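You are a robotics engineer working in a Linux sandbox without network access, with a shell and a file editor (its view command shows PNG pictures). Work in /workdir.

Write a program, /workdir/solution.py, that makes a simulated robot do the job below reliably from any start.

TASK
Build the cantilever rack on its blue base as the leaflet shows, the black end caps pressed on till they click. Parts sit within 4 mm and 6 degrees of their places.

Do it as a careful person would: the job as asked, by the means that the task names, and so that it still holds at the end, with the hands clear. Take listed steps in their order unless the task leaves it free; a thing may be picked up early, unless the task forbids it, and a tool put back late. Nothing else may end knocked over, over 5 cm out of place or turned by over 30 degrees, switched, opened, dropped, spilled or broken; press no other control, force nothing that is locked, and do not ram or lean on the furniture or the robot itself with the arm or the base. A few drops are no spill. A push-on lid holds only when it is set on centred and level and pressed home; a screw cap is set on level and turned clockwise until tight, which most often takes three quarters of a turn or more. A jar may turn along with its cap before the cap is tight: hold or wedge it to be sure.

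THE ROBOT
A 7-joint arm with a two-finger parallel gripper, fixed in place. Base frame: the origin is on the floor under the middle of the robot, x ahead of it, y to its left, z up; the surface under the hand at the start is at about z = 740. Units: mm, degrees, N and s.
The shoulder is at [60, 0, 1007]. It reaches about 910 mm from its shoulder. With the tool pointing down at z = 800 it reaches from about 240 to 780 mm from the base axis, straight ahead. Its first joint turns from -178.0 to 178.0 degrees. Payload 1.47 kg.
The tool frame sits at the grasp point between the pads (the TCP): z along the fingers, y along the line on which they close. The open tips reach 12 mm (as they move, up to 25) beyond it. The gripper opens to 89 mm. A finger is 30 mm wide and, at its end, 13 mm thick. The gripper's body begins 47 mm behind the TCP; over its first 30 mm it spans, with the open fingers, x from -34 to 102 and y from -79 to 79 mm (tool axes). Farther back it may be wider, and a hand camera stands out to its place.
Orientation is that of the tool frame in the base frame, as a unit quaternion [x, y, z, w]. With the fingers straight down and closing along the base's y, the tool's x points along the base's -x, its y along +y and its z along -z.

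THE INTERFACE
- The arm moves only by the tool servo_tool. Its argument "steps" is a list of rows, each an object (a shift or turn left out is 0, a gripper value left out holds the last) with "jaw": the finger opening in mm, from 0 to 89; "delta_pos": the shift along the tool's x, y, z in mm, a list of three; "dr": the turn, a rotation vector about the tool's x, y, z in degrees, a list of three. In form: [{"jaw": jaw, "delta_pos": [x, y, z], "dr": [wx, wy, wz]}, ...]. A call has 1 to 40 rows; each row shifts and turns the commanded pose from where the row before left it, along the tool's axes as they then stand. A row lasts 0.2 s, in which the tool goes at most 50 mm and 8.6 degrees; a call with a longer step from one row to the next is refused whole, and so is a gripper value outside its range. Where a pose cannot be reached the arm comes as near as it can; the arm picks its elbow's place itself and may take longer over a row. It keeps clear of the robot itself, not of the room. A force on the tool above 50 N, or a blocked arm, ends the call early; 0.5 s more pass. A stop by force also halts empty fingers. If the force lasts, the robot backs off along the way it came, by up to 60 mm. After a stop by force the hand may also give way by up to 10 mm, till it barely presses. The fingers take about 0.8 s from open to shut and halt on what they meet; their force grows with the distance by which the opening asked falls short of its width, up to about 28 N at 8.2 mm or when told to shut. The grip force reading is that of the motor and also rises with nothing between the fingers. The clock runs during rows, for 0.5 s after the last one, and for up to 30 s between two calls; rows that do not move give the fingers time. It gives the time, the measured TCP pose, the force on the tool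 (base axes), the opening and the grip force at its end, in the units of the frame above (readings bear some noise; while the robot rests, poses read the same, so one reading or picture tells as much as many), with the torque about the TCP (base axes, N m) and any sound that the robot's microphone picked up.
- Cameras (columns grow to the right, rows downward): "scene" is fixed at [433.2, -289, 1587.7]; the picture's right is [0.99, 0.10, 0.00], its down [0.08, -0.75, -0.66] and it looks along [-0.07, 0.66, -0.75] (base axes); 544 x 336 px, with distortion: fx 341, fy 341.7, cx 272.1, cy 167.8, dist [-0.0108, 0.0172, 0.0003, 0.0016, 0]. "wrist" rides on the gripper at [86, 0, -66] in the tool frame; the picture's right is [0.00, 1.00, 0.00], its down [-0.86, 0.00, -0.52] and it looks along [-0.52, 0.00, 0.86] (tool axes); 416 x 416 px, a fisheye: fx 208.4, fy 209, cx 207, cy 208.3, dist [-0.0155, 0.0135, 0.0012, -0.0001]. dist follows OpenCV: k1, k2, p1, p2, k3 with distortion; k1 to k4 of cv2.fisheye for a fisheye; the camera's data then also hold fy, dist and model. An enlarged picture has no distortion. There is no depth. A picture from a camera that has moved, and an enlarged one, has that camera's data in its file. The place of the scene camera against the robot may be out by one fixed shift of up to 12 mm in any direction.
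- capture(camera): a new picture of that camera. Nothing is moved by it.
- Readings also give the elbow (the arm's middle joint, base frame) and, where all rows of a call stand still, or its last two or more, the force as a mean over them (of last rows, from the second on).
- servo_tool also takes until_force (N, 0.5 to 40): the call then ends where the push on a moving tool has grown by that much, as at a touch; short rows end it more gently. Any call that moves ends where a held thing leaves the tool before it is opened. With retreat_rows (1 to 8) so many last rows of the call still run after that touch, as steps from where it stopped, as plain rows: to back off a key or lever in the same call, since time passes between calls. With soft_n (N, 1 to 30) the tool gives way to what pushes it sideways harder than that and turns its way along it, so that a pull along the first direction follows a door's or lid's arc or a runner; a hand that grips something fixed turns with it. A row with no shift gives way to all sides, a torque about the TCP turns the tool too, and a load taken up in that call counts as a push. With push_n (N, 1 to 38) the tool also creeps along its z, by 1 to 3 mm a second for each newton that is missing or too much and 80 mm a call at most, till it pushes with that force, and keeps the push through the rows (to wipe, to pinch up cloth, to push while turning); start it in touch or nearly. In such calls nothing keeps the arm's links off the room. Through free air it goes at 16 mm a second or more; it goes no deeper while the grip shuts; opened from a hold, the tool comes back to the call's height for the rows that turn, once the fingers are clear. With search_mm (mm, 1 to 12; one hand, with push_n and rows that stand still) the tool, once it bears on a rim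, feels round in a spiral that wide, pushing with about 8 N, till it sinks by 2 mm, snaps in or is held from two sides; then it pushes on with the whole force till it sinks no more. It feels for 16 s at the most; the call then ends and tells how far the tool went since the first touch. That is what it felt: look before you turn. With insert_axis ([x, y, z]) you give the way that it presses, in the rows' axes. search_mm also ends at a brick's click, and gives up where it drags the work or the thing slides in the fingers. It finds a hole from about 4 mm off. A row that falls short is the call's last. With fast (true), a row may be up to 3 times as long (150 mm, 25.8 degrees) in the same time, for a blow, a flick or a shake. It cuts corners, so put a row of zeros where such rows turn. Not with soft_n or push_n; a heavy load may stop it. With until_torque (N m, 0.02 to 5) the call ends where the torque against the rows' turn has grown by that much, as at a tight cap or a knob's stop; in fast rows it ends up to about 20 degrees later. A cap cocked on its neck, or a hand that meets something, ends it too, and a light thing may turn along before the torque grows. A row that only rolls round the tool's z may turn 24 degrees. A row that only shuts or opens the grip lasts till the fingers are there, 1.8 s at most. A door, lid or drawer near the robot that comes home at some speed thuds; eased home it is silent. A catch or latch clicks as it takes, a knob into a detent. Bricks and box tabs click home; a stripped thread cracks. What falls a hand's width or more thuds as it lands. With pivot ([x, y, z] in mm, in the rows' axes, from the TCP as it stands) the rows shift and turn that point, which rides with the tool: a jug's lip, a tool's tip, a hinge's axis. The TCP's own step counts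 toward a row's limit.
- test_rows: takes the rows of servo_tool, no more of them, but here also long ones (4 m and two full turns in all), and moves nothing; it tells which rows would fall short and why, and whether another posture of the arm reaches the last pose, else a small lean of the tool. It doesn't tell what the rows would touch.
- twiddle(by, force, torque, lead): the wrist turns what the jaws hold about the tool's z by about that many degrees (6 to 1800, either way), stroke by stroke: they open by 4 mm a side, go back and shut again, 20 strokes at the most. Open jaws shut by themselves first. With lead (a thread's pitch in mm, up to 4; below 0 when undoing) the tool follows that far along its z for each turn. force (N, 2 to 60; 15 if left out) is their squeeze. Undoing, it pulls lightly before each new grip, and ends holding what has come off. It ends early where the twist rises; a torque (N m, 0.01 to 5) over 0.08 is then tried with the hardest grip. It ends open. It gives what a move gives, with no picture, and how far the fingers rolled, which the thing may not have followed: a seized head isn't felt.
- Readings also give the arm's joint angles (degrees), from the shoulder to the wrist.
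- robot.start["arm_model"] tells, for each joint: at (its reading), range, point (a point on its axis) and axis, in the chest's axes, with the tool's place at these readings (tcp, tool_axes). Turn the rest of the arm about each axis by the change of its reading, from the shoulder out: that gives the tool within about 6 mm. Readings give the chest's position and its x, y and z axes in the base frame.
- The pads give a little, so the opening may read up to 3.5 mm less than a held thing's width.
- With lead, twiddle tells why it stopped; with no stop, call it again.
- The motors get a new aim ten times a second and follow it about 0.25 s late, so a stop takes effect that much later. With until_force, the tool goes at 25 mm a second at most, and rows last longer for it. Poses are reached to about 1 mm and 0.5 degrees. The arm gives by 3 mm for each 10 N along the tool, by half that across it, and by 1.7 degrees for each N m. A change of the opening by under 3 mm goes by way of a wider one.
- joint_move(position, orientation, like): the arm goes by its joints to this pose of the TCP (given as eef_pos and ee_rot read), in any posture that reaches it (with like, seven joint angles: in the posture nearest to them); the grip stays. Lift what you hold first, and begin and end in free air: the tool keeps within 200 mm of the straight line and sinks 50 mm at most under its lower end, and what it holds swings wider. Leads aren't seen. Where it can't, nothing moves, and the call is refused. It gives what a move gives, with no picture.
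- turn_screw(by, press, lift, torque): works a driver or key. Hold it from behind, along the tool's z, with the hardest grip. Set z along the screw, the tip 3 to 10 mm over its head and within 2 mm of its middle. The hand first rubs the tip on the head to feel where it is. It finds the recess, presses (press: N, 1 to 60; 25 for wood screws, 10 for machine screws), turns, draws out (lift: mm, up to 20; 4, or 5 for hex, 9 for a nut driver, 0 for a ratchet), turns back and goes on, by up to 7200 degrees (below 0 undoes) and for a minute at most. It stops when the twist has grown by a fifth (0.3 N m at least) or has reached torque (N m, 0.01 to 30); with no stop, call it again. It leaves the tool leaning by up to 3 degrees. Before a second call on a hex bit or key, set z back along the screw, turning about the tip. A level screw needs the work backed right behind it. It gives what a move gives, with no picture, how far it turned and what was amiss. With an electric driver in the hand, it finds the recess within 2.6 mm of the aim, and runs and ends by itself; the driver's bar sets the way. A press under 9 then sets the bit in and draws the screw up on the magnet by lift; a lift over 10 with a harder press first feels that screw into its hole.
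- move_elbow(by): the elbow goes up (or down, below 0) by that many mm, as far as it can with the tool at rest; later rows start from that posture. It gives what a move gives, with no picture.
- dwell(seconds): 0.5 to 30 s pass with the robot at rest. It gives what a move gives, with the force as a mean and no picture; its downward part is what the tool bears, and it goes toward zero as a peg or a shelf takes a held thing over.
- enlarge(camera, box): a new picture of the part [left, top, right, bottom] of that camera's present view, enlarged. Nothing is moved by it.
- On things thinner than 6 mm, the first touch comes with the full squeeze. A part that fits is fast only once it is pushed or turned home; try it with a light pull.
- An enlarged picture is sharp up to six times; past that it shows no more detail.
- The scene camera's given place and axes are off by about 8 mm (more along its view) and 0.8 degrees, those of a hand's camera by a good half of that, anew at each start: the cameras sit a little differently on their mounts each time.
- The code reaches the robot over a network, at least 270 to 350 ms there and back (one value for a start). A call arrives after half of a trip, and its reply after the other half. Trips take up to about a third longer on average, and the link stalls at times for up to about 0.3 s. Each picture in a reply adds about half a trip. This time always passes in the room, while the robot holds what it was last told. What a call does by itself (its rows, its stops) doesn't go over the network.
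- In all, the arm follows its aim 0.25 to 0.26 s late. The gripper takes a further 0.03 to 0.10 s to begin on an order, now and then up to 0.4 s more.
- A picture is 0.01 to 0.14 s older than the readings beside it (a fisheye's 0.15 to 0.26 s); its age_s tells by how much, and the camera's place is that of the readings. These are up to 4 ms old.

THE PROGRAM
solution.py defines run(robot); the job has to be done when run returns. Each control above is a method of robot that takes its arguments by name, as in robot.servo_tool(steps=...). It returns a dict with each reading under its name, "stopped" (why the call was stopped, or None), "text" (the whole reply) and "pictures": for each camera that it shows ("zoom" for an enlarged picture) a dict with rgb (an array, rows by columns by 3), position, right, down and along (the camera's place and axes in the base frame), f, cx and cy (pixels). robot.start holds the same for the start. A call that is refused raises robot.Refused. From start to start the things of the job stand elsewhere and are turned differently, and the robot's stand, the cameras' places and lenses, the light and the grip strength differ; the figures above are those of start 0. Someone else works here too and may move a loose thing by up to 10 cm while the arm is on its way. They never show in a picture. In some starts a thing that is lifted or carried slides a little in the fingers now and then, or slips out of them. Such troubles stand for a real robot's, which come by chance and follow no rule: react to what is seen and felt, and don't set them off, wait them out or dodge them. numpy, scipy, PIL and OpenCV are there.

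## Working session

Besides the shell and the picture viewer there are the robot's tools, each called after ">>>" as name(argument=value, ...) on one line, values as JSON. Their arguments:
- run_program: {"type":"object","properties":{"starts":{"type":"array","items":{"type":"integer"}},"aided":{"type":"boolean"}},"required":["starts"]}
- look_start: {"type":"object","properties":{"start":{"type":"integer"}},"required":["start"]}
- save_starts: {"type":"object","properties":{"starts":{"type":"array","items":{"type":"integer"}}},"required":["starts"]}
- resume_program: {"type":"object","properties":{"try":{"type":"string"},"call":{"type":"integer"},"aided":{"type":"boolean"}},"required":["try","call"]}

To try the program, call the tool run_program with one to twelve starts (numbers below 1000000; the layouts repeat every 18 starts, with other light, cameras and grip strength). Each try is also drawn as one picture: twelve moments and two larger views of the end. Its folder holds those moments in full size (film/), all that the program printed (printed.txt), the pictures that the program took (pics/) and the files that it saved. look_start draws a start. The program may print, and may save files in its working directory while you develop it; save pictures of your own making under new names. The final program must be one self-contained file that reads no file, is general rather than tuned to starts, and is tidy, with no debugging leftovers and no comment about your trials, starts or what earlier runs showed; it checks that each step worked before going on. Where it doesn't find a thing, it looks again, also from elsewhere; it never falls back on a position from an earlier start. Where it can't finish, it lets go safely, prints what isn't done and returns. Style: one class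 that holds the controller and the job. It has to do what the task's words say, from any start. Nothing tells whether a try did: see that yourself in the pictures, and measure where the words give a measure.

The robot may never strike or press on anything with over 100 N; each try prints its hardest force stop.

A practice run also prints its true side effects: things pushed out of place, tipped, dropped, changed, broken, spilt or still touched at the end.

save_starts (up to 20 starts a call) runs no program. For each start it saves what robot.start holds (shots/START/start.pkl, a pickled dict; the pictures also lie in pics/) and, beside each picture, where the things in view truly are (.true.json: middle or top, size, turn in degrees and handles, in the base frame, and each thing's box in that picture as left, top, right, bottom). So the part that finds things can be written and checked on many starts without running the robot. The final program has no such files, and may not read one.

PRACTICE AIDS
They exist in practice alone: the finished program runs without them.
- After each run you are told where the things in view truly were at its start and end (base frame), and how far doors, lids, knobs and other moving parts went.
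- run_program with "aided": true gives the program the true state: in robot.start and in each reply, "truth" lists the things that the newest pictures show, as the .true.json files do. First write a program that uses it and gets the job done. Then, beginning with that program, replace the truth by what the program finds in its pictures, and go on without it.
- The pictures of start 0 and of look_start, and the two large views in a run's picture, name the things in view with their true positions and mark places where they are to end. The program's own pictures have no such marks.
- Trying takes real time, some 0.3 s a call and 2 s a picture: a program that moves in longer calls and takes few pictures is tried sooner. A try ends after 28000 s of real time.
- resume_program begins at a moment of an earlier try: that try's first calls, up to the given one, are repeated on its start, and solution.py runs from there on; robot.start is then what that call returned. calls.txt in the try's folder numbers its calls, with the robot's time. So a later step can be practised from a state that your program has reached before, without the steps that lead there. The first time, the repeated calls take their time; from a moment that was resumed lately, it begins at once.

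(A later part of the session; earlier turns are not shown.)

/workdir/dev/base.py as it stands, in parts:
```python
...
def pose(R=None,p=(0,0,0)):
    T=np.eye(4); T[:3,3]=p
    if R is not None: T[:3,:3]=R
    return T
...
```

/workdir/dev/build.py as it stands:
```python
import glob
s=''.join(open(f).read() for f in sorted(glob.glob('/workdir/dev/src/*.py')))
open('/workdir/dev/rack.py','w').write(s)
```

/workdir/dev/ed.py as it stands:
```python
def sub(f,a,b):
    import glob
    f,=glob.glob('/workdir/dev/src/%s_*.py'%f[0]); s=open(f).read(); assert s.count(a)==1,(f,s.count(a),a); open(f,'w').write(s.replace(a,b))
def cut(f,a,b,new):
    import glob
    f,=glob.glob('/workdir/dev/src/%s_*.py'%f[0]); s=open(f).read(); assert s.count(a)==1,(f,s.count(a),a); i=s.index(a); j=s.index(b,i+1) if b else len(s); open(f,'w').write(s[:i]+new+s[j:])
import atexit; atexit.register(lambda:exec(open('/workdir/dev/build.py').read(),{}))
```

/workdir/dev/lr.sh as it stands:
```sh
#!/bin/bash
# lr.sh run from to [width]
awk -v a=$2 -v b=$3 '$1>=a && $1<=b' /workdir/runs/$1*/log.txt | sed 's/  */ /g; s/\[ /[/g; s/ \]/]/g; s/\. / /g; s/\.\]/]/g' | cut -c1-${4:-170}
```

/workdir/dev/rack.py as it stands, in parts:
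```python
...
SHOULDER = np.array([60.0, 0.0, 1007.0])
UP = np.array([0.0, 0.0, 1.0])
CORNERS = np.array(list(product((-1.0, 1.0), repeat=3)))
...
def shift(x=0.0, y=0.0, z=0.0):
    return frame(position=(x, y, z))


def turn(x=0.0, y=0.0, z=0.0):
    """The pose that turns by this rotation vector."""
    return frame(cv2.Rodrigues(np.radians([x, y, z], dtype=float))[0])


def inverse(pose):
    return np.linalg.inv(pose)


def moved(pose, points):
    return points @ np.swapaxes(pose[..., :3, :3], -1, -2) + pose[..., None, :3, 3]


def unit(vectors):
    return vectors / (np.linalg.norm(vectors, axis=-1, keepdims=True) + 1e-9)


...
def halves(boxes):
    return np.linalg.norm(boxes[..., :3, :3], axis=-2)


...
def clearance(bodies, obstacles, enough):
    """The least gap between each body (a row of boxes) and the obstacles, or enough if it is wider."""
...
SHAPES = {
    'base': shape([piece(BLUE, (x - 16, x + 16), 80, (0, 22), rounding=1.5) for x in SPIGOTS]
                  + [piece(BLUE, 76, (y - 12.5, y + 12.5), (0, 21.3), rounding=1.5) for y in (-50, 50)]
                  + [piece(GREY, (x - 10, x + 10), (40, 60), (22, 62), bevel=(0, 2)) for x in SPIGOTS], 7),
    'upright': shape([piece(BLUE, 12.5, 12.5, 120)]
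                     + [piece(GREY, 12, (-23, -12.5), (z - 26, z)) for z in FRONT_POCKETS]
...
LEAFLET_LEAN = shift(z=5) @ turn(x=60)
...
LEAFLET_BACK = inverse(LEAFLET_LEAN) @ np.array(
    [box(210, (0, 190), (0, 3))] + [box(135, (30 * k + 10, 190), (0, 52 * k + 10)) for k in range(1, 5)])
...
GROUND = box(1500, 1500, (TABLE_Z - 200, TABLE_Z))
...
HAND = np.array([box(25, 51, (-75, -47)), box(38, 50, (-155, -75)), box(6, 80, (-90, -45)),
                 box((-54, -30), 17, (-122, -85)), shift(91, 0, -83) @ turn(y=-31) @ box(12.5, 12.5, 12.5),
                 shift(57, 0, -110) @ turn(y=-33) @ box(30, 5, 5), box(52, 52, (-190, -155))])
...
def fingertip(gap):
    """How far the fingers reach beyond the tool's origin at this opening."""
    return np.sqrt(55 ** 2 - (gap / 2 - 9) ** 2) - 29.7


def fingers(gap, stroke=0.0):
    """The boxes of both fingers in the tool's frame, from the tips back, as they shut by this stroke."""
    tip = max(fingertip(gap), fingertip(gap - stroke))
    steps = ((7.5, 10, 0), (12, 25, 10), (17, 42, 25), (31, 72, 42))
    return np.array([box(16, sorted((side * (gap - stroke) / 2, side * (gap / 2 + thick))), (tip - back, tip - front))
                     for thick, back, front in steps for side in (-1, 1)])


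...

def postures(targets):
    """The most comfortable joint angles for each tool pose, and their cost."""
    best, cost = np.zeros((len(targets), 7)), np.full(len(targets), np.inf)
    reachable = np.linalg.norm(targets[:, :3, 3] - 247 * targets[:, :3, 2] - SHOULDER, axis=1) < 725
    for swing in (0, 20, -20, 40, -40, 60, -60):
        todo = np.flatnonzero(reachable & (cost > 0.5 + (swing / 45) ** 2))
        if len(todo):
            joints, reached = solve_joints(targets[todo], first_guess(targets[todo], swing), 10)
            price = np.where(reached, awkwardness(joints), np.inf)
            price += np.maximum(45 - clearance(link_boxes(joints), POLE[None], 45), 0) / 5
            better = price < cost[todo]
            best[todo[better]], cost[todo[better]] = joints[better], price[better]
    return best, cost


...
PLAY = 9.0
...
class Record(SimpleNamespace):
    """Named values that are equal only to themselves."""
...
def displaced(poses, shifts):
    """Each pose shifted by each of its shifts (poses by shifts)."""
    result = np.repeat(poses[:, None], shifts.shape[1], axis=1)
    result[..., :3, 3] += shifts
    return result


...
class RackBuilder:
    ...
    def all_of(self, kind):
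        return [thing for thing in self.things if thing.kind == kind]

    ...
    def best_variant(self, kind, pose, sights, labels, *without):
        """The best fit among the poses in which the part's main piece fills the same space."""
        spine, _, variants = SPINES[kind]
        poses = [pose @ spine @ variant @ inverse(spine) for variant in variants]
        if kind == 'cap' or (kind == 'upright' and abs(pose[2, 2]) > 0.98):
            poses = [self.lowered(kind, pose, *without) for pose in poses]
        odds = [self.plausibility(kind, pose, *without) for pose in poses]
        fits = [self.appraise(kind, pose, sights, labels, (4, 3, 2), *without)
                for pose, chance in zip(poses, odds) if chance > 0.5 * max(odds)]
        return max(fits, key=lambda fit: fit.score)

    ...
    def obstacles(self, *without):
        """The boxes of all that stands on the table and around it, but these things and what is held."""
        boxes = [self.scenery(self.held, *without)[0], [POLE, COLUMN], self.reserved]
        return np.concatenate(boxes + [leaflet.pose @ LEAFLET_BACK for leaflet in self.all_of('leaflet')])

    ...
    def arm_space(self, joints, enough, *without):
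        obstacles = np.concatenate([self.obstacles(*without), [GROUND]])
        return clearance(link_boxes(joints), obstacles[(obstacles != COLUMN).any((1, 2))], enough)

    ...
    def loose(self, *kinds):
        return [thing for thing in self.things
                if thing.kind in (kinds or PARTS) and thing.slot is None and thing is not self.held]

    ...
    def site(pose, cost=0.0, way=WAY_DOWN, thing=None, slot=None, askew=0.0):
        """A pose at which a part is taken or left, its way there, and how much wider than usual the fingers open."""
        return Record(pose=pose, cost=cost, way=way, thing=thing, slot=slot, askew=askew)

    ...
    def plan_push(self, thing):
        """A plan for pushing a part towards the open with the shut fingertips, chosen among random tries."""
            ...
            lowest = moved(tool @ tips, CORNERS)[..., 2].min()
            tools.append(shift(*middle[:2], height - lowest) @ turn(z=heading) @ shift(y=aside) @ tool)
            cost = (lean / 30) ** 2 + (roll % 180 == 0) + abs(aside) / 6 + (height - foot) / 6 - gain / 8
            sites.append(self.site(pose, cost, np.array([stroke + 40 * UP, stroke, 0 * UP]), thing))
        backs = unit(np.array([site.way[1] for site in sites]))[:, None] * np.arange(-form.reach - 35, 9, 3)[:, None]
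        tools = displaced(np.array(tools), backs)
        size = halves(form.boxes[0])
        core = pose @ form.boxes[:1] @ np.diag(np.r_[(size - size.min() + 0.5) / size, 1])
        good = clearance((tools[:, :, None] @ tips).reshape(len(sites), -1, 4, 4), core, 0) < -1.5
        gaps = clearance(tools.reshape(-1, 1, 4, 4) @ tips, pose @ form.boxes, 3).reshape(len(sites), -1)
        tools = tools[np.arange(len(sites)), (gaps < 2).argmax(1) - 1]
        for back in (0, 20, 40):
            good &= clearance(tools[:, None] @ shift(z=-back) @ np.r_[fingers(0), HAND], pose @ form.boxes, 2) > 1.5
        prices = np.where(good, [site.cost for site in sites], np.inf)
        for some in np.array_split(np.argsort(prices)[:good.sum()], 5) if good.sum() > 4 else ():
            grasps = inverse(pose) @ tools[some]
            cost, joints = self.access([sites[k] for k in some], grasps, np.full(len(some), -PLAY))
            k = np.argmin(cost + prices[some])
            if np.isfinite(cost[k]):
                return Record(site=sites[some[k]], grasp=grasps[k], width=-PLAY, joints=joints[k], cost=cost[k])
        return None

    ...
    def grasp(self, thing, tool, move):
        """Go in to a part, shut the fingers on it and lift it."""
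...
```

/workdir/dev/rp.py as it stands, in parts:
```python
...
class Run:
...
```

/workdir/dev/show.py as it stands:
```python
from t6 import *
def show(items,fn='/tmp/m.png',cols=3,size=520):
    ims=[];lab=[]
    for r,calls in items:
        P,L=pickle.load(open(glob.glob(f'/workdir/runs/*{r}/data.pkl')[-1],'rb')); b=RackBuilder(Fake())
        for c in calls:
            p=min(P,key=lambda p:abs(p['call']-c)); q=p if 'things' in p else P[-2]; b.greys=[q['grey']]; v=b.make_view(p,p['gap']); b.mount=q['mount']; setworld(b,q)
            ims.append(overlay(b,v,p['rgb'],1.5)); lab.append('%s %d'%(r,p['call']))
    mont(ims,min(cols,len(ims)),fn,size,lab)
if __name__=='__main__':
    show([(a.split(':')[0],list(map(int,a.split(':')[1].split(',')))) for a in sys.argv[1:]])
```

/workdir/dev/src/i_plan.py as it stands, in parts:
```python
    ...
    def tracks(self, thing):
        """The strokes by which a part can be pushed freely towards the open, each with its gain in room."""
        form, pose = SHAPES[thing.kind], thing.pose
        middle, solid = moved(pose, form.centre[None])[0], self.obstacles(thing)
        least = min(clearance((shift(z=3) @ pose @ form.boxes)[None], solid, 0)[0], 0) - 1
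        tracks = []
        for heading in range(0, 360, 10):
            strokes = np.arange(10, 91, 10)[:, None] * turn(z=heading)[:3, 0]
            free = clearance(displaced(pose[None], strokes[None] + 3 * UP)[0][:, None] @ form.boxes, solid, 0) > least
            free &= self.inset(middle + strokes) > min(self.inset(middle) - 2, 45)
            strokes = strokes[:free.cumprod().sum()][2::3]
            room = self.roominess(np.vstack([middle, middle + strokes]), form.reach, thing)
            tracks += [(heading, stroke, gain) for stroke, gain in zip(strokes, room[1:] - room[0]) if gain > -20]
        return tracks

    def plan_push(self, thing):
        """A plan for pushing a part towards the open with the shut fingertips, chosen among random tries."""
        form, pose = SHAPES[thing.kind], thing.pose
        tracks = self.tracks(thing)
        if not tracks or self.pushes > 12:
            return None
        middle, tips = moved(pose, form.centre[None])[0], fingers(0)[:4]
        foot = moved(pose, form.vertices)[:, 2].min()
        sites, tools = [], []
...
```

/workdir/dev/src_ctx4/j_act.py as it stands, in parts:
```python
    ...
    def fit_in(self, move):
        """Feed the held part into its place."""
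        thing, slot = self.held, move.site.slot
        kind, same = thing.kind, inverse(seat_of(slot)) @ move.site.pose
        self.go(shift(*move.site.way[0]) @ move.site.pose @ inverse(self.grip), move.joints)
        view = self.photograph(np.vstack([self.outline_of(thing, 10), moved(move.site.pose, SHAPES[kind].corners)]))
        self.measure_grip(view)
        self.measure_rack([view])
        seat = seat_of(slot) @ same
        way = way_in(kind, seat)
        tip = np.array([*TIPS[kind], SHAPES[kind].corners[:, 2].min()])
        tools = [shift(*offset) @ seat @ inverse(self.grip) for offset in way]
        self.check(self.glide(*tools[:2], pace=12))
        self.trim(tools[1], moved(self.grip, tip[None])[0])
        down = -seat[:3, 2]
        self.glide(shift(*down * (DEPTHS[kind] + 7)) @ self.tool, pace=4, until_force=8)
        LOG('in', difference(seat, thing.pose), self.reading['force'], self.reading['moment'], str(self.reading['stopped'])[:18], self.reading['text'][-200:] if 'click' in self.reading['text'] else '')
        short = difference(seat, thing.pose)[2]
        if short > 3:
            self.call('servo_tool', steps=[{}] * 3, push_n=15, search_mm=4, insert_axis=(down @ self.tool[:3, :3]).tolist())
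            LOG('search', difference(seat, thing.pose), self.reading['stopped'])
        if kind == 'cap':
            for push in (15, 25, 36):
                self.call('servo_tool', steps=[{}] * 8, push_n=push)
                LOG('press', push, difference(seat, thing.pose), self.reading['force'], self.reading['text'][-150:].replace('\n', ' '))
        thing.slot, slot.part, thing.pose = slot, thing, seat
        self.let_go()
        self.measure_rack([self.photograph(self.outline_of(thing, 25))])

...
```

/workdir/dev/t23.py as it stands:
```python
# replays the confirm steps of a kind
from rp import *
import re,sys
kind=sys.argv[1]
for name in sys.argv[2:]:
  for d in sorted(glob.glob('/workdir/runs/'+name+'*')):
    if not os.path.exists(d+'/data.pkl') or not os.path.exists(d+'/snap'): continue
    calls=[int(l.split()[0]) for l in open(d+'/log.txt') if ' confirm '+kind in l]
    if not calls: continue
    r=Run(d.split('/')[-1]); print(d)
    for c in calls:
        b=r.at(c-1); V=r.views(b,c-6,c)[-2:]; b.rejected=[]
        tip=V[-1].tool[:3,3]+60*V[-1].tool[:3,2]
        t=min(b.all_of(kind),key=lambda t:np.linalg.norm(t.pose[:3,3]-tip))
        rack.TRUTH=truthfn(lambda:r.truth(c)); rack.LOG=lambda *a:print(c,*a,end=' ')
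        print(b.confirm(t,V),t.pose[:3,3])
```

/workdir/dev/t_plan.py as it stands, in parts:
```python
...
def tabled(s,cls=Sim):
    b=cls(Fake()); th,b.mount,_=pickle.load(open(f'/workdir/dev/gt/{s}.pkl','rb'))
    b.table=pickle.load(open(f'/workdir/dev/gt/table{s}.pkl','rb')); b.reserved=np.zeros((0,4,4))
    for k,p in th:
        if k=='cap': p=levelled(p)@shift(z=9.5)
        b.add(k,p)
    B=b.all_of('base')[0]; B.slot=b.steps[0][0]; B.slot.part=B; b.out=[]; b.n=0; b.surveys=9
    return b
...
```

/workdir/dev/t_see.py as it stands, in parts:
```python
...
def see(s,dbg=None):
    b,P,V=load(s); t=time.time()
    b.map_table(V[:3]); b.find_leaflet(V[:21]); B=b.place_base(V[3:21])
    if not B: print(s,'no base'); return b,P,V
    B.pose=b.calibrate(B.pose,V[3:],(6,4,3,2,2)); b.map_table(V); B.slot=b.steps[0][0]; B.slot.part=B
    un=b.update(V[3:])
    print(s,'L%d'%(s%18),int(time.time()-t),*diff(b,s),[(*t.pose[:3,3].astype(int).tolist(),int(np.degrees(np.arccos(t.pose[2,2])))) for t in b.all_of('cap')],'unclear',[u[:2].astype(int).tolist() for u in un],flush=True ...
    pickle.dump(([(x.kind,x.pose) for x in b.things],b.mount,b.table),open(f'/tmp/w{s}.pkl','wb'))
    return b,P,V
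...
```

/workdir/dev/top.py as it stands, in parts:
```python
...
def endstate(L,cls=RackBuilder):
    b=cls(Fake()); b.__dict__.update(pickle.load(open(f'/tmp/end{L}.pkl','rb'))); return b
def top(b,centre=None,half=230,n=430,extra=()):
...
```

```bash
cd /workdir/dev; export OMP_NUM_THREADS=1 OPENBLAS_NUM_THREADS=1; cat > /tmp/e.py <<'E'
from ed import *
sub('g',"""        if kind == 'cap' or (kind""","""        if kind == 'cap':
            poses += [shift(x, y) @ pose for pose in poses if pose[2, 2] > 0.9 for x, y in 1.2 * CORNERS[::2, :2]]
        if kind == 'cap' or (kind""")
E
PYTHONPATH=. python3 /tmp/e.py; sed -i 's/\[u\[:2\].astype(int).tolist() for u in un\]/[(k,*u[:2].astype(int).tolist()) for k,u in un]/' t_see.py;  python3 t23.py cap 018 019 020 021 2>&1 | cut -c1-150 | grep confirm; timeout 560 python3 t_see.py 48 49 50 52 55 56 57 58 2>&1 | cut -c1-260
```

```text
85 confirm cap [ -0.7    0.28   0.49  -0.1   -0.22 -14.92] 0.6 [0.96 0.98]  True [475.62 386.42 749.99]
92 confirm cap [ 0.25  0.15 -0.17  0.13  0.09  0.17] 0.6 [0.91 0.97]  True [476.21 386.98 750.39]
127 confirm cap [-0.22  1.49  0.7   0.01 -0.17 -1.27] 0.57 [0.93 0.93]  True [615.26 340.62 750.2 ]
158 confirm cap [  1.29  -4.28   3.06  60.94 -81.03 -80.8 ] 0.16 [0.4  0.58]  False [-353.95  398.22  749.5 ]
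142 confirm cap [ 0.86  1.02  0.59  0.1   0.14 -0.76] 0.68 [0.95 0.98]  True [604.03 -33.29 750.09]
165 confirm cap [-0.72  0.85  0.36 -0.12 -0.23  6.18] 0.57 [0.95 0.95]  True [514.6   38.32 749.86]
186 confirm cap [ 0.19 -0.07  0.56 -0.02 -0.25 -0.19] 0.62 [0.91 0.94]  True [672.02  79.21 750.06]
202 confirm cap [-0.25  0.46  0.75 -0.06  0.15 -0.77] 0.3 [0.91 0.97]  True [600.36   5.65 750.25]
161 confirm cap [-1.96  0.56  0.6   0.01 -0.   -0.49] 0.43 [0.93 0.97]  True [580.45 293.81 750.1 ]
209 confirm cap [-0.23 -0.15 -0.96  0.2  -0.13 -0.85] 0.25 [0.98 0.96]  True [439.66 568.66 749.94]
225 confirm cap [-0.43 -0.18  0.55 -0.04 -0.04  2.17] 0.37 [0.98 0.97]  True [439.25 568.91 749.67]
880 confirm cap [-0.63 -0.29  0.02  0.02 -0.04  0.3 ] 0.31 [0.93 1.  ]  True [712.99  99.24 750.5 ]
899 confirm cap [-0.28 -0.22  1.29  0.07 -0.    0.98] 0.27 [0.93 0.98]  True [713.01  99.31 750.51]
917 confirm cap [-0.29  0.22  1.25  0.02  0.07  0.44] 0.58 [0.95 0.97]  True [367.07 -34.76 750.02]
1079 confirm cap [-0.19 -0.13  1.61 -0.13  0.04  1.11] 0.31 [0.98 0.97]  True [713.06  99.61 750.07]
1097 confirm cap [ 0.05 -0.05  0.73  0.07  0.12  0.51] 0.3 [0.98 0.99]  True [713.22  99.82 750.01]
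1217 confirm cap [0.02 0.23 1.38 0.06 0.09 1.09] 0.27 [0.95 1.  ]  True [713.21  99.82 749.98]
1235 confirm cap [-0.09 -0.01  0.75  0.07  0.21  0.72] 0.3 [0.97 1.  ]  True [713.24  99.72 749.93]
766 confirm cap [-0.68 -0.03  0.4   0.09 -0.29 -0.18] 0.62 [0.91 0.95]  True [606.98 334.4  749.9 ]
792 confirm cap [0.09 0.25 0.65 0.04 0.08 0.48] 0.49 [0.96 0.98]  True [398.94  88.06 749.99]
49 L13 12 {} ['arm@[59, 310, 754] d4 a6'] [(581, 294, 749, 0), (683, 504, 749, 0)] unclear [('upright', 906, 282)]
48 L12 14 {'cap': 1} [] [(478, 309, 749, 0)] unclear [('cap', 102, 252), ('cap', 66, 258), ('cap', -96, 246), ('cap', 24, 264), ('cap', -24, 270), ('cap', 246, 870), ('cap', -84, 258), ('cap', 282, 870), ('cap', -348, 294), ('cap', 150, 876)]
52 L16 13 {} [] [(248, 286, 749, 0), (429, 700, 749, 0)] unclear [('cap', 78, 270)]
50 L14 20 {'upright': 1} ['upright@[502, -51, 859] d87 a3'] [(572, 53, 749, 0), (388, 93, 749, 0)] unclear [('upright', 480, -72), ('upright', 510, -48), ('upright', 720, -198), ('upright', -150, 672), ('upright', 474, -24), ('upright', 498, -54), ('upright', 
55 L1 15 {} ['tie@[530, 449, 761] d4 a10'] [(753, 18, 749, 0), (810, 294, 749, 0)] unclear [('cap', 138, 354)]
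56 L2 21 {'pin': 1} ['pin@[609, 31, 758] d146 a93', 'pin@[491, 114, 754] d7 a25'] [(646, 99, 749, 0), (518, 35, 749, 0)] unclear [('upright', 594, 84), ('upright', 720, -120), ('upright', 600, 48), ('upright', 894, 54), ('upright', 792, -48), ('pin', 612, 30),
57 L3 13 {} [] [(476, 386, 749, 0), (592, 432, 749, 0)] unclear [('cap', 282, 300)]
58 L4 13 {} ['arm@[-119, 391, 750] d4 a8'] [(616, 340, 749, 0), (414, 470, 749, 0)] unclear [('upright', 906, 294)]
```

```bash
cd /workdir/dev; export OMP_NUM_THREADS=1 OPENBLAS_NUM_THREADS=1; cat t_plan.py; cat t16.py; cat t20.py
```

```text
from gt import *
import os
class Sim(RackBuilder):
    def take(s,m):
        if m.width<0:
            t=m.site.thing; s.out.append('PUSH %s %s by %s [%.0f] %s'%(t.kind,t.pose[:2,3].round(),m.site.way[1][:2].round(),m.cost,desc(m))); t.pose=s.lowered(t.kind,shift(*m.site.way[1])@t.pose,t); s.pushes+=1; t.judged=t.stays=False; s.errands=[e for e in s.errands if e is not t]; return
        s.held=m.site.thing; s.grip=inverse(m.grasp); s.width=m.width; s.held.pose=m.site.pose
        s.out.append('%s%s%s[%.0f] %s'%('*' if s.held in s.errands else '',s.held.kind[:3],' ASKEW' if m.site.askew else '',m.cost,desc(m)))
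    def set_down(s,m):
        t=s.held; s.held=None; t.pose=m.site.pose; t.stays=True; s.errands=[e for e in s.errands if e is not t]; s.out[-1]+=' %s%s |'%(desc(m),' DROP'*int(m.site.cost>=DROP)); s.n+=1
    def fit_in(s,m):
        t=s.held; s.held=None; t.slot=m.site.slot; t.slot.part=t; t.pose=seat_of(t.slot); s.out[-1]+=' '+desc(m)
    def inspect(s,*a): return True
    def look_everywhere(s): 1/0
    def shove(s,thing,move):
        s.out.append('NUDGE %s %s'%(thing.kind,(move.pose-thing.pose)[:2,3].round())); thing.pose=move.pose; thing.tries+=1
def tabled(s,cls=Sim):
    b=cls(Fake()); th,b.mount,_=pickle.load(open(f'/workdir/dev/gt/{s}.pkl','rb'))
    b.table=pickle.load(open(f'/workdir/dev/gt/table{s}.pkl','rb')); b.reserved=np.zeros((0,4,4))
    for k,p in th:
        if k=='cap': p=levelled(p)@shift(z=9.5)
        b.add(k,p)
    B=b.all_of('base')[0]; B.slot=b.steps[0][0]; B.slot.part=B; b.out=[]; b.n=0; b.surveys=9
    return b
def desc(m):
    T=m.site.pose@m.grasp
    return '%d°'%np.degrees(np.arccos(-T[2,2]))
def sim(s):
    b=tabled(s); t0=time.time(); rack.LOG=lambda *a:0; b.t0=t0; adv=b.advance; b.advance=lambda:time.time()-t0<400 and adv(); b.build(); pickle.dump({k:v for k,v in b.__dict__.items() if k not in ('robot','advance')},open(f'/tmp/end{s%18}.pkl','wb')); left=b.open_slots()
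    print('L%d %.0fs regrasps %d '%(s%18,time.time()-t0,b.n),'; '.join(o for o in b.out if VERB or 'PUSH' in o or 'ASKEW' in o or o[0]=='*' or float(o.split('[')[1].split(']')[0])>LIM),
          'FAIL %s %s'%(left[0].kind,[t.pose[:3,3].astype(int).tolist() for t in b.loose(left[0].kind)]) if left else '',flush=True)
VERB=os.environ.get('V'); LIM=float(os.environ.get('LIM',22))
if __name__=='__main__':
    from multiprocessing import Pool
    with Pool(int(os.environ.get('J',2))) as p: p.map(sim,list(map(int,sys.argv[1:])),1)
from why import *
import t_plan
for s,kind,xy in ((59,'arm',(-54,490)),(60,'pin',(626,612)),(62,'pin',(537,344)),(56,'pin',(491,114))):
    b=t_plan.tabled(s); t=min(b.all_of(kind),key=lambda t:np.linalg.norm(t.pose[:2,3]-xy)); 
    if s==62: b.things=[x for x in b.things if x is t or x not in b.loose()]
    print('L',s%18,[(h,int(np.linalg.norm(st)),int(g)) for h,st,g in b.tracks(t)][:40])
    t0=time.time(); m=b.plan_push(t); print('push',m and (m.site.way[1],m.cost,m.site.cost,(m.site.pose@m.grasp)[:3,2],(m.site.pose@m.grasp)[:3,3]-t.pose[:3,3]),time.time()-t0)
from rp import *
r=Run('021_start150'); b=r.at(131); V=r.views(b,132,141); dbg(); print(len(V),b.missing(),b.update(V),b.missing())
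I=[]
for v in V:
    eye=v.tool@b.mount; c=project(v,eye,np.array([[627,612,747.]]))[0][0].astype(int); lab=b.unclaimed([v],YELLOW)[v]; print(c,v.f)
    I.append(cv2.resize(PAL[lab][max(c[1]-40,0):c[1]+40,c[0]-40:c[0]+40],(320,320),interpolation=0))
cv2.imwrite('/tmp/m.png',np.hstack(I)[...,::-1])
```

```bash
cd /workdir/dev; export OMP_NUM_THREADS=1 OPENBLAS_NUM_THREADS=1; LIM=30 timeout 570 python3 t_plan.py 60 59 56 50 62 48 2>&1 | cut -c1-700
```

```text
L6 18s regrasps 3  *pin[28] 0° 0° | FAIL pin [[626, 612, 747]]
L5 37s regrasps 6  *upr[4] 59° 60° |; *pin[3] 30° 29° |; PUSH arm [-54. 490.] by [-59.  10.] [1] 10°; *tie[5] 29° 60° |; *cap[2] 0° 0° | 
L2 27s regrasps 7  *arm[9] 0° 0° |; *arm[15] 0° 0° |; PUSH pin [491. 114.] by [-19.  23.] [3] 12°; *upr[4] 14° 75° |; PUSH pin [472. 137.] by [ 46. -39.] [0] 0° 
L14 15s regrasps 3  *arm[1] 9° 14° |; *tie[14] 59° 30° | 
L12 18s regrasps 4  *arm[18] 43° 60° | 
L8 36s regrasps 7  *upr[8] 10° 74° |; *arm ASKEW[15] 45° 45° |; PUSH arm [555. 379.] by [30.  0.] [1] 2°; *arm[3] 9° 0° |; PUSH pin [537. 344.] by [-30.   0.] [0] 0°; PUSH pin [507. 344.] by [-90.   0.] [0] 1°; PUSH pin [417. 344.] by [39. 46.] [1] 1°; *pin[5] 15° 0° | 
```

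```bash
cd /workdir/dev; export OMP_NUM_THREADS=1 OPENBLAS_NUM_THREADS=1; cat top.py | head -30; python3 - <<'E'
from rp import *
r=Run('021_start150'); print([p['call'] for p in r.P if 110<p['call']<145])
E
python3 show.py 021_start150:120,123,134,138,141
```

```text
from gt import *
def endstate(L,cls=RackBuilder):
    b=cls(Fake()); b.__dict__.update(pickle.load(open(f'/tmp/end{L}.pkl','rb'))); return b
def top(b,centre=None,half=230,n=430,extra=()):
    k=b.open_slots(); k=k[0].kind if k else None; T=b.loose(k)
    c=centre if centre is not None else T[0].pose[:3,3] if T else b.things[0].pose[:3,3]
    im=np.full((n,n,3),235,np.uint8); sc=n/2/half
    pix=lambda p:np.int32(np.c_[n/2+(p[:,0]-c[0])*sc,n/2-(p[:,1]-c[1])*sc])
    cv2.polylines(im,[pix(moved(b.table.top,CORNERS[[0,2,6,4]]))],True,(0,0,0))
    for r in (300,500,700,800): cv2.circle(im,tuple(pix(SHOULDER[None])[0].tolist()),int(r*sc),(200,200,255))
    B,C=b.scenery(); B=np.concatenate([B,[POLE,COLUMN]]); C=np.r_[C,OTHER,OTHER]
    for j in np.argsort(moved(B,CORNERS)[:,:,2].max(1)):
        h=cv2.convexHull(pix(moved(B[j],CORNERS))); cv2.fillConvexPoly(im,h,PAL[C[j]].tolist()); cv2.polylines(im,[h],True,(60,60,60))
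    for t in T: cv2.circle(im,tuple(pix(t.pose[None,:3,3])[0].tolist()),int((SHAPES[t.kind].reach+5)*sc),(255,0,255)); print(t.kind,t.pose[:3,3].round(),t.pose[2,:3].round(2),'r',int(radius(t.pose[:3,3])))
    for bx in extra: cv2.polylines(im,[cv2.convexHull(pix(moved(bx,CORNERS)))],True,(255,0,0))
    return im
if __name__=='__main__':
    I=[]
    for L in sys.argv[1:]:
        print('L',L,end=' '); im=top(endstate(L)); cv2.putText(im,L,(5,20),0,.7,(0,0,0),2); I.append(im)
    I+=[0*I[0]]*(-len(I)%3)
    cv2.imwrite('/tmp/m.png',np.vstack([np.hstack(I[k:k+3]) for k in range(0,len(I),3)])[...,::-1])
[112, 116, 125, 128, 134, 137, 141]
```

View /tmp/m.png

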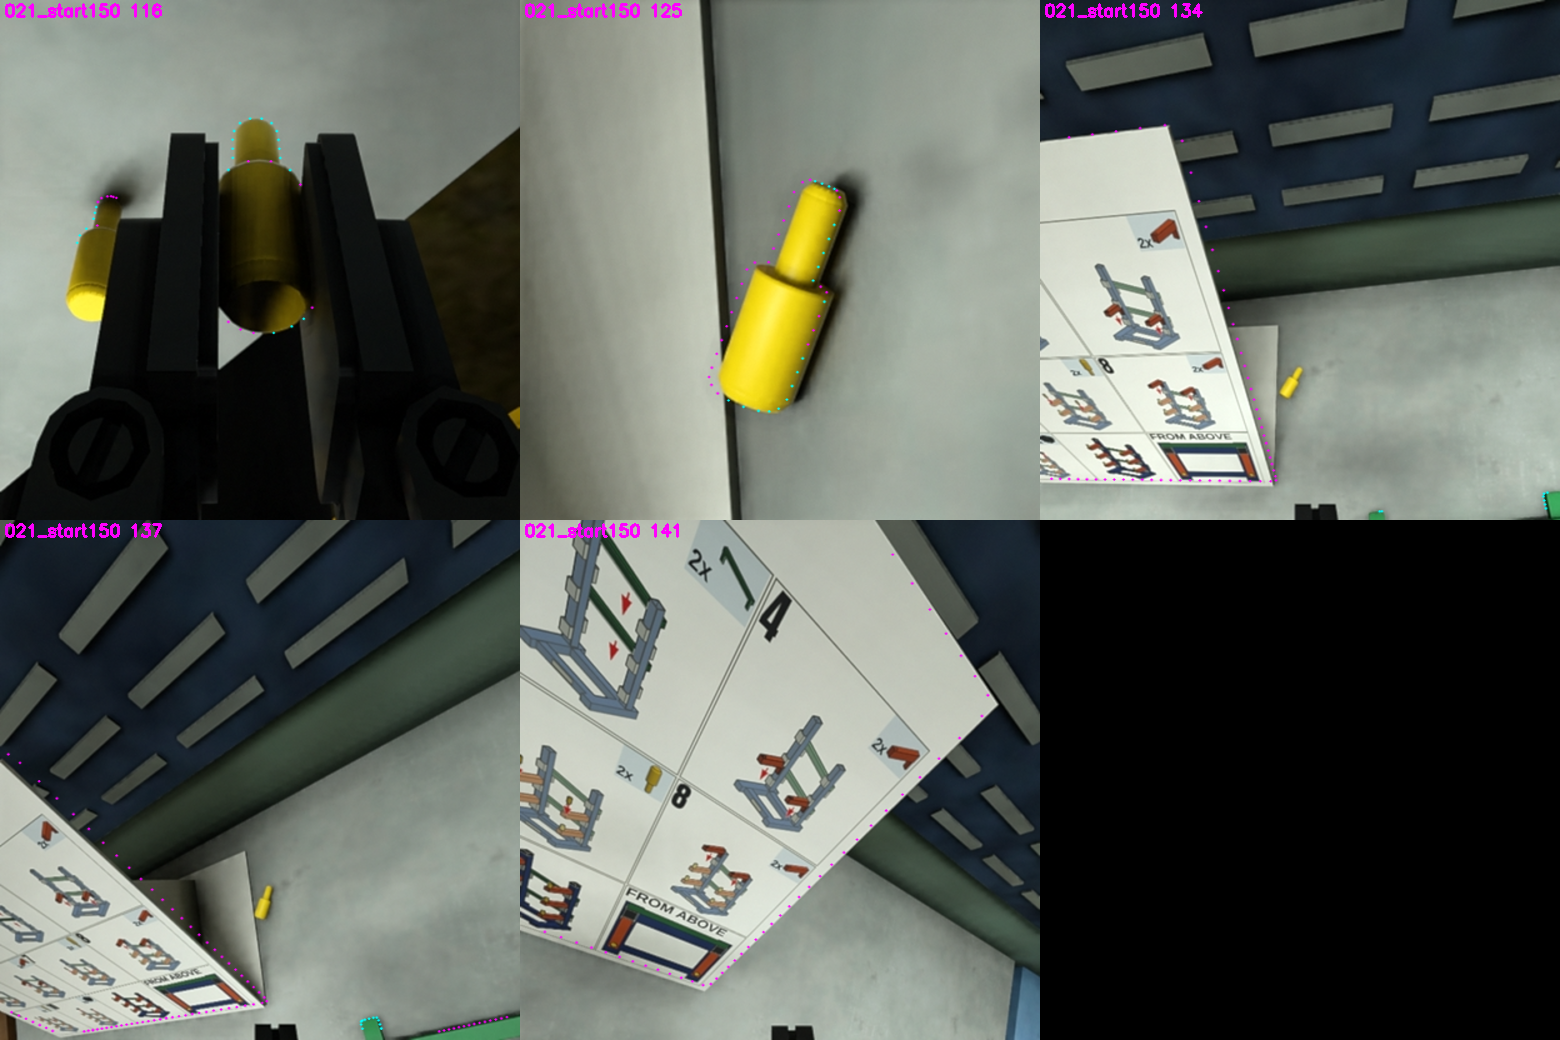

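```bash
cd /workdir/dev; export OMP_NUM_THREADS=1 OPENBLAS_NUM_THREADS=1; cat why.py | head -40; python3 top.py 6; ls ../runs/021_start150 ../runs/021_start150/film
```

```text
from top import *
from collections import Counter
def why(b,t,askew=False):
    G,W,Tc,Q=GRASPS[t.kind]; S=b.sources(t,askew); basic=b.basic_costs(S,G,W,Tc); i,j=np.nonzero(np.isfinite(basic))
    tools=np.array([S[k].pose for k in i])@G[j]; obs=np.concatenate([b.obstacles(t),[GROUND]])
    f=np.array([fingers(w+PLAY+S[k].askew,PLAY+S[k].askew) for k,w in zip(i,W[j])])
    gf=clearance(tools[:,None]@f,obs,6); gh=clearance(tools[:,None]@HAND,obs,16); J,c=postures(tools); ga=b.arm_space(J,20)
    cost,_=b.access([S[k] for k in i],G[j],W[j])
    print(t.kind,'src cost',S[0].cost,'basic',len(i),'fingers',(gf>1.2).sum(),'hand',(gh>2).sum(),'both',((gf>1.2)&(gh>2)).sum(),'+ik',((gf>1.2)&(gh>2)&np.isfinite(c)).sum(),'+arm',((gf>1.2)&(gh>2)&np.isfinite(c)&(ga>12)).sum(),'access',np.isfinite(cost).sum(),'best finger gap',np.sort(gf[(gh>2)&np.isfinite(c)&(ga>12)])[::-1][:3])
    m=b.plan(t.kind,S,[],b.stations(t.kind)); print('   to a station:',m and round(m.cost,1))
if __name__=='__main__':
  for L in sys.argv[1:]:
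    b=endstate(L); print('L',L)
    for t in b.loose(b.open_slots()[0].kind):
        why(b,t); th=b.things; b.things=[x for x in th if not x.slot or x.kind=='base']; print('  without rack:',end=''); why(b,t); b.things=th
L 6 pin [627. 612. 747.] [-0.47  0.88  0.  ] r 834
../runs/021_start150:
calls.txt
data.pkl
film
film.png
log.txt
pics
printed.txt
snap
solution.py

../runs/021_start150/film:
00_0s.png
01_50s.png
02_89s.png
03_170s.png
04_245s.png
05_383s.png
06_533s.png
07_772s.png
08_904s.png
09_1118s.png
10_1307s.png
11_1578s.png
```

```bash
cd /workdir/dev; export OMP_NUM_THREADS=1 OPENBLAS_NUM_THREADS=1; python3 why.py 6; python3 t16.py 2>&1 | cut -c1-600; ./lr.sh 021_start150 116 142 | grep -v "stops so far"; python3 - <<'E'
from top import *
b=endstate(6); l=b.all_of('leaflet')[0]; t=b.loose('pin')[0]; F=l.pose@inverse(LEAFLET_LEAN)
print(moved(inverse(F),t.pose[None,:3,3]), inverse(F)[:3,:3]@t.pose[:3,2], moved(inverse(F),SHOULDER[None]))
im=top(b,half=300,n=700,extra=l.pose@LEAFLET_BACK); cv2.imwrite('/tmp/m.png',im[...,::-1])
E
```

```text
L 6
pin src cost 0 basic 34 fingers 16 hand 0 both 0 +ik 0 +arm 0 access 0 best finger gap []
   to a station: None
  without rack:pin src cost 0 basic 34 fingers 16 hand 0 both 0 +ik 0 +arm 0 access 0 best finger gap []
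   to a station: None
L 5 [(170, 30, 26), (170, 60, 51), (170, 90, 52)]
push (array([-59.09,  10.42,   0.  ]), np.float64(0.976315821640353), np.float64(-1.641787552995324), array([ 0.18, -0.05, -0.98]), array([64.04,  8.29, 26.05])) 2.0290541648864746
L 6 [(0, 30, 15), (0, 60, 25), (0, 90, 0), (10, 30, 8), (10, 60, 14), (10, 90, -16), (20, 30, 2), (20, 60, 4), (30, 30, -4), (30, 60, -8), (40, 29, -11), (50, 29, -17), (210, 30, 1), (220, 29, 7), (220, 59, 13), (220, 89, 19), (230, 29, 12), (230, 59, 24), (230, 90, 38), (240, 30, 18), (240, 60, 35), (240, 90, 55), (250, 29, 22), (250, 59, 45), (250, 90, 70), (260, 29, 26), (260, 59, 54), (260, 89, 71), (270, 30, 30), (270, 60, 59), (270, 90, 69), (280, 29, 32), (280, 59, 58), (280, 90, 67), (290, 29, 34), (290, 59, 56), (290, 89, 64), (300, 30, 34), (300, 60, 54), (300, 90, 60)]
push None 1.3311307430267334
L 8 [(10, 30, -6), (10, 60, -11), (10, 90, 1), (20, 30, -1), (20, 60, -1), (20, 90, -14), (30, 30, 4), (30, 60, 3), (40, 29, 9), (40, 59, -1), (50, 29, 14), (50, 59, -3), (60, 30, 19), (60, 60, -3), (70, 29, 23), (70, 59, -1), (80, 30, 26), (80, 60, 1), (90, 30, 28), (90, 60, 7), (100, 30, 30), (100, 60, 15), (110, 30, 30), (110, 60, 24), (120, 29, 30), (120, 59, 35), (120, 89, 18), (130, 29, 29), (130, 59, 46), (130, 89, 35), (140, 29, 27), (140, 59, 54), (140, 90, 53), (150, 30, 24), (150, 60, 48), (150, 90, 71), (160, 29, 20), (160, 59, 41), (160, 90, 60), (170, 30, 16)]
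push (array([-60.,   0.,   0.]), np.float64(0.7616891036587462), np.float64(-0.41696338018804946), array([-0.,  0., -1.]), array([34.17, 11.26, 20.12])) 1.3092846870422363
L 2 [(0, 30, 6), (0, 60, 1), (0, 90, -19), (10, 30, 2), (10, 60, 9), (10, 90, -4), (120, 29, -6), (130, 29, 0), (130, 59, 0), (130, 89, -8), (240, 30, 6), (250, 29, 10), (260, 29, 14), (270, 30, 14), (280, 29, 12), (290, 29, 11), (300, 30, 12), (310, 30, 15), (310, 60, -8), (310, 90, -9), (320, 30, 17), (320, 60, -1), (320, 90, 0), (330, 30, 14), (330, 60, 2), (330, 90, -16), (340, 29, 12), (340, 59, -3), (350, 30, 9), (350, 60, -2)]
push (array([-19.28,  22.98,   0.  ]), np.float64(3.138938721630234), np.float64(2.4723375423174305), array([ 0.07,  0.21, -0.98]), array([ 22.96, -35.74,  20.16])) 1.4548227787017822
116 166s grip pin [-0.8 0.7 0.6 0.4] 0.58 0.64 0.64 T[0 0.1 -0.6] tilt 0/0 G[-0 0 24]
118 169s down [0 0.4 0.8 -0.1 -0.2 0] [-1.3 -0.4 -0.6]
120 171s errand pin [627.4 612 748.7]
120 173s plan pin 2.2 [627 612 749] [-25 23 33] [0.7 -0.6 -0.3] [44 64 0 62 48 29 77] 
128 181s confirm pin [0.7 0.5 0.2 0.5 0.8 0] 0.54 [0.9 0.9] T[0.3 -0.6 1.1] tilt 90/90
141 192s search [655.6 621.4 770] ['pin']
141 193s plan upright 3.0 [540 163 860] [0 6 19] [-0 -0.7 -0.7] [34 10 0 128 -64 50 -58] 
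[[229.6  120.2    7.01]] [-0.49 -0.87  0.  ] [[ 313.81 -709.83  267.  ]]
pin [627. 612. 747.] [-0.47  0.88  0.  ] r 834
```

View /tmp/m.png

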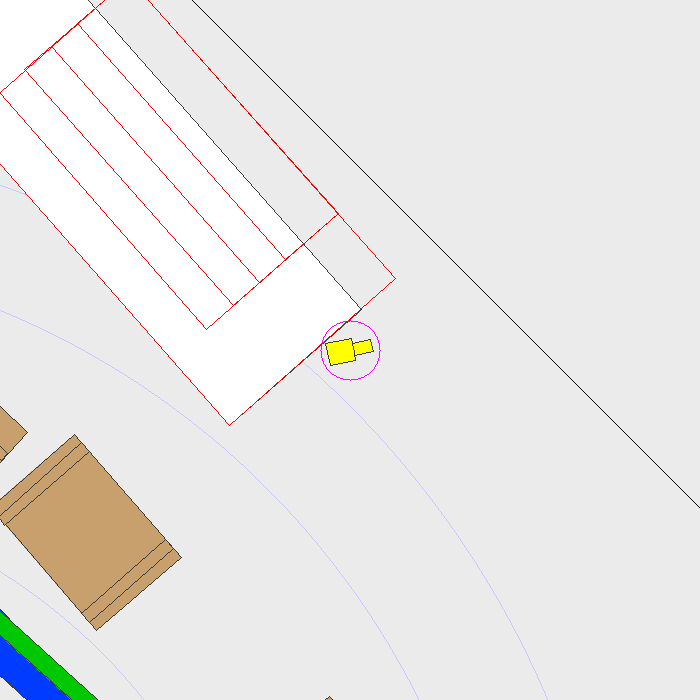

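```bash
cd /workdir/dev; export OMP_NUM_THREADS=1 OPENBLAS_NUM_THREADS=1; cat > /tmp/e.py <<'E'
from ed import *
sub('i',"""        good = clearance((tools[:, :, None] @ tips).reshape(len(sites), -1, 4, 4), core, 0) < -1.5
""","""        miss = clearance((tools[:, :, None] @ tips).reshape(len(sites), -1, 4, 4), core, 2)
        good = miss < 2
""")
sub('i',"""        prices = np.where(good, [site.cost for site in sites], np.inf)
""","""        prices = np.where(good, [site.cost for site in sites] + np.maximum(miss + 1.5, 0), np.inf)
""")
E
PYTHONPATH=. python3 /tmp/e.py; python3 - <<'E'
from why import *
import t_plan
b=t_plan.tabled(60); t=min(b.all_of('pin'),key=lambda t:np.linalg.norm(t.pose[:2,3]-(626,612)))
acc=b.access; N=[]
def access(S,G,W):
    tools=np.array([s.pose for s in S])@G; obs=np.concatenate([b.obstacles(t),[GROUND]])
    gf=clearance(tools[:,None]@fingers(0),obs,6); gh=clearance(tools[:,None]@HAND,obs,16); J,c=postures(tools); ga=b.arm_space(J,20); r=acc(S,G,W)
    N.append([len(S),(gf>1.2).sum(),(gh>2).sum(),np.isfinite(c).sum(),((gf>1.2)&(gh>2)).sum(),((gf>1.2)&(gh>2)&np.isfinite(c)).sum(),((gf>1.2)&(gh>2)&np.isfinite(c)&(ga>12)).sum(),np.isfinite(r[0]).sum()]); return r
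b.access=access
for k in range(8):
    N.clear(); m=b.plan_push(t); print(np.sum(N,0),m and (m.site.way[1],round(m.cost,1),(m.site.pose@m.grasp)[:3,2],moved(m.site.pose@m.grasp@fingers(0)[:2],CORNERS)[...,2].min()))
E
```

```text
[2588 1622  270  237  221    3    3    1] (array([ 22.98, -19.28,   0.  ]), np.float64(2.0), array([-0.09,  0.81, -0.57]), np.float64(746.7801446378134))
[3208 2054  389  325  306    6    6    2] (array([25.98, 15.  ,  0.  ]), np.float64(1.6), array([ 0.02,  0.69, -0.72]), np.float64(742.9481133351012))
[3304 2107  418  354  334    5    5    2] (array([25.98, 15.  ,  0.  ]), np.float64(2.1), array([ 0.07,  0.65, -0.76]), np.float64(742.8637086415355))
[3282 2130  402  333  317    7    6    0] None
[3277 2100  406  354  332    5    5    1] (array([25.98, 15.  ,  0.  ]), np.float64(3.7), array([ 0.03,  0.68, -0.73]), np.float64(745.9727280555044))
[3219 2081  375  323  314    3    3    1] (array([19.28, 22.98,  0.  ]), np.float64(3.4), array([ 0.1 ,  0.76, -0.64]), np.float64(742.7017794848776))
[2609 1660  294  205  231    3    3    1] (array([-38.57, -45.96,   0.  ]), np.float64(5.6), array([ 0.2 ,  0.73, -0.65]), np.float64(745.0020232166286))
[3270 2066  400  360  310    8    7    1] (array([19.28, 22.98,  0.  ]), np.float64(5.1), array([ 0.17,  0.73, -0.66]), np.float64(742.1694894915065))
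```

```bash
cd /workdir/dev; export OMP_NUM_THREADS=1 OPENBLAS_NUM_THREADS=1; cat > /tmp/e.py <<'E'
from ed import *
s=open('/workdir/dev/src/i_plan.py').read(); s=s[:s.index("    def plan_push(self, thing):")]
s+='''    def reaching_turns(self, thing):
        """Random poses of the hand about its shut fingertips in which it can reach the table next to a part."""
        angles = self.random.uniform((0, 0, -12), (360, 72, 12), (30000, 3))
        angles[:, 2] += 90 * self.random.integers(4, size=len(angles))
        turns = np.tile(np.eye(4), (len(angles), 1, 1))
        turns[:, :3, :3] = Rotation.from_euler('ZYZ', angles, degrees=True).as_matrix()
        turns = turns @ turn(x=180) @ shift(z=-fingertip(0))
        turns[:, 2, 3] -= moved(turns[:, None] @ fingers(0)[:4], CORNERS)[..., 2].min((1, 2))
        places = thing.pose[:3, 3] + SHAPES[thing.kind].reach * self.random.uniform(-1, 1, (len(turns), 1, 3)) * (1, 1, 0)
        tools = displaced(turns, places)[:, 0]
        good = np.flatnonzero(in_reach(tools))
        good = good[clearance(tools[good, None] @ HAND, np.concatenate([self.obstacles(thing), [GROUND]]), 4) > 3][:5000]
        return turns[good[np.isfinite(postures(tools[good])[1])]]

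    def plan_push(self, thing):
        """A plan for pushing a part towards the open with the shut fingertips, chosen among random tries."""
        form, pose = SHAPES[thing.kind], thing.pose
        tracks = self.tracks(thing)
        turns = self.reaching_turns(thing) if tracks and self.pushes < 16 else []
        if len(turns) == 0:
            return None
        middle, tips = moved(pose, form.centre[None])[0], fingers(0)[:4]
        foot = moved(pose, form.vertices)[:, 2].min()
        sites, tools = [], []
        for k, n in self.random.integers((len(tracks), len(turns)), size=(5000, 2)):
            (stroke, gain), way = tracks[k], unit(tracks[k][0])
            aside, height = self.random.uniform((-18, foot + 2), (18, max(middle[2], foot + 5)))
            tools.append(shift(*np.r_[middle[:2], height] + aside * np.cross(UP, way)) @ turns[n])
            cost = 7 * (1 + turns[n, 2, 2]) + abs(way @ turns[n, :3, 0]) + abs(aside) / 6 + (height - foot) / 6 - gain / 8
            sites.append(self.site(pose, cost, np.array([stroke + 40 * UP, stroke, 0 * UP]), thing))
        backs = unit(np.array([site.way[1] for site in sites]))[:, None] * np.arange(-form.reach - 35, 9, 3)[:, None]
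        tools = displaced(np.array(tools), backs)
        size = halves(form.boxes[0])
        core = pose @ form.boxes[:1] @ np.diag(np.r_[(size - size.min() + 0.5) / size, 1])
        miss = clearance((tools[:, :, None] @ tips).reshape(len(sites), -1, 4, 4), core, 2)
        good = miss < 2
        gaps = clearance(tools.reshape(-1, 1, 4, 4) @ tips, pose @ form.boxes, 3).reshape(len(sites), -1)
        tools = tools[np.arange(len(sites)), (gaps < 2).argmax(1) - 1]
        for back in (0, 20, 40):
            good &= clearance(tools[:, None] @ shift(z=-back) @ np.r_[fingers(0), HAND], pose @ form.boxes, 2) > 1.5
        prices = np.where(good, [site.cost for site in sites] + np.maximum(miss + 1.5, 0), np.inf)
        for some in np.array_split(np.argsort(prices)[:good.sum()], 5) if good.sum() > 4 else ():
            grasps = inverse(pose) @ tools[some]
            cost, joints = self.access([sites[k] for k in some], grasps, np.full(len(some), -PLAY))
            k = np.argmin(cost + prices[some])
            if np.isfinite(cost[k]):
                return Record(site=sites[some[k]], grasp=grasps[k], width=-PLAY, joints=joints[k], cost=cost[k])
        return None
'''
open('/workdir/dev/src/i_plan.py','w').write(s)
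sub('i',"tracks += [(heading, stroke, gain) for","tracks += [(stroke, gain) for")
sub('c',"""def postures(targets):""","""def in_reach(targets):
    return np.linalg.norm(targets[:, :3, 3] - 247 * targets[:, :3, 2] - SHOULDER, axis=1) < 725


def postures(targets):""")
sub('c',"""    reachable = np.linalg.norm(targets[:, :3, 3] - 247 * targets[:, :3, 2] - SHOULDER, axis=1) < 725
""","")
sub('c',"reachable & (cost","in_reach(targets) & (cost")
E
PYTHONPATH=. python3 /tmp/e.py; cat > t25.py <<'E'
from why import *
import t_plan
b=t_plan.tabled(60); t=min(b.all_of('pin'),key=lambda t:np.linalg.norm(t.pose[:2,3]-(626,612)))
acc=b.access; N=[]
def access(S,G,W):
    tools=np.array([s.pose for s in S])@G; obs=np.concatenate([b.obstacles(t),[GROUND]])
    gf=clearance(tools[:,None]@fingers(0),obs,6); gh=clearance(tools[:,None]@HAND,obs,16); J,c=postures(tools); ga=b.arm_space(J,20); r=acc(S,G,W)
    N.append([len(S),(gf>1.2).sum(),(gh>2).sum(),np.isfinite(c).sum(),((gf>1.2)&(gh>2)).sum(),((gf>1.2)&(gh>2)&np.isfinite(c)).sum(),((gf>1.2)&(gh>2)&np.isfinite(c)&(ga>12)).sum(),np.isfinite(r[0]).sum()]); return r
b.access=access; print(len(b.reaching_turns(t)))
for k in range(6):
    N.clear(); t0=time.time(); m=b.plan_push(t); print(np.sum(N,0),m and (m.site.way[1],round(m.cost,1),(m.site.pose@m.grasp)[:3,2],moved(m.site.pose@m.grasp@fingers(0)[:2],CORNERS)[...,2].min().round(),m.joints.round()),round(time.time()-t0,1))
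E
python3 t25.py
```

```text
313
[2348 1556  205 1566  192   23   16    5] (array([ 84.57, -30.78,   0.  ]), np.float64(3.1), array([ 0.09,  0.9 , -0.42]), np.float64(745.0), array([  42.,   66.,    0.,   65.,  101.,   39., -136.])) 1.9
[2204 1470  234 1433  203   32   18    4] (array([30.,  0.,  0.]), np.float64(1.5), array([-0.09,  0.92, -0.38]), np.float64(744.0), array([  37.,   73.,    0.,   53.,   88.,   52., -118.])) 1.9
[2271 1531  230 1431  203   33   16    8] (array([56.38, 20.52,  0.  ]), np.float64(2.3), array([ 0.22,  0.65, -0.73]), np.float64(744.0), array([47., 62.,  0., 68., 60., 19., 23.])) 1.9
[2254 1496  248 1485  204   25   12    1] (array([25.98, 15.  ,  0.  ]), np.float64(3.8), array([ 0.17,  0.63, -0.76]), np.float64(742.0), array([45., 63.,  0., 66., 54., 24., 12.])) 1.9
[2315 1548  212 1421  199   29   18    2] (array([28.19, 10.26,  0.  ]), np.float64(1.6), array([ 0.02,  0.84, -0.54]), np.float64(743.0), array([  41.,   66.,    0.,   62.,   83.,   39., -119.])) 1.9
[2280 1565  216 1418  201   38   17    5] (array([22.98, 19.28,  0.  ]), np.float64(2.1), array([ 0.11,  0.67, -0.74]), np.float64(744.0), array([44., 65.,  0., 62., 57., 29., 13.])) 1.9
```

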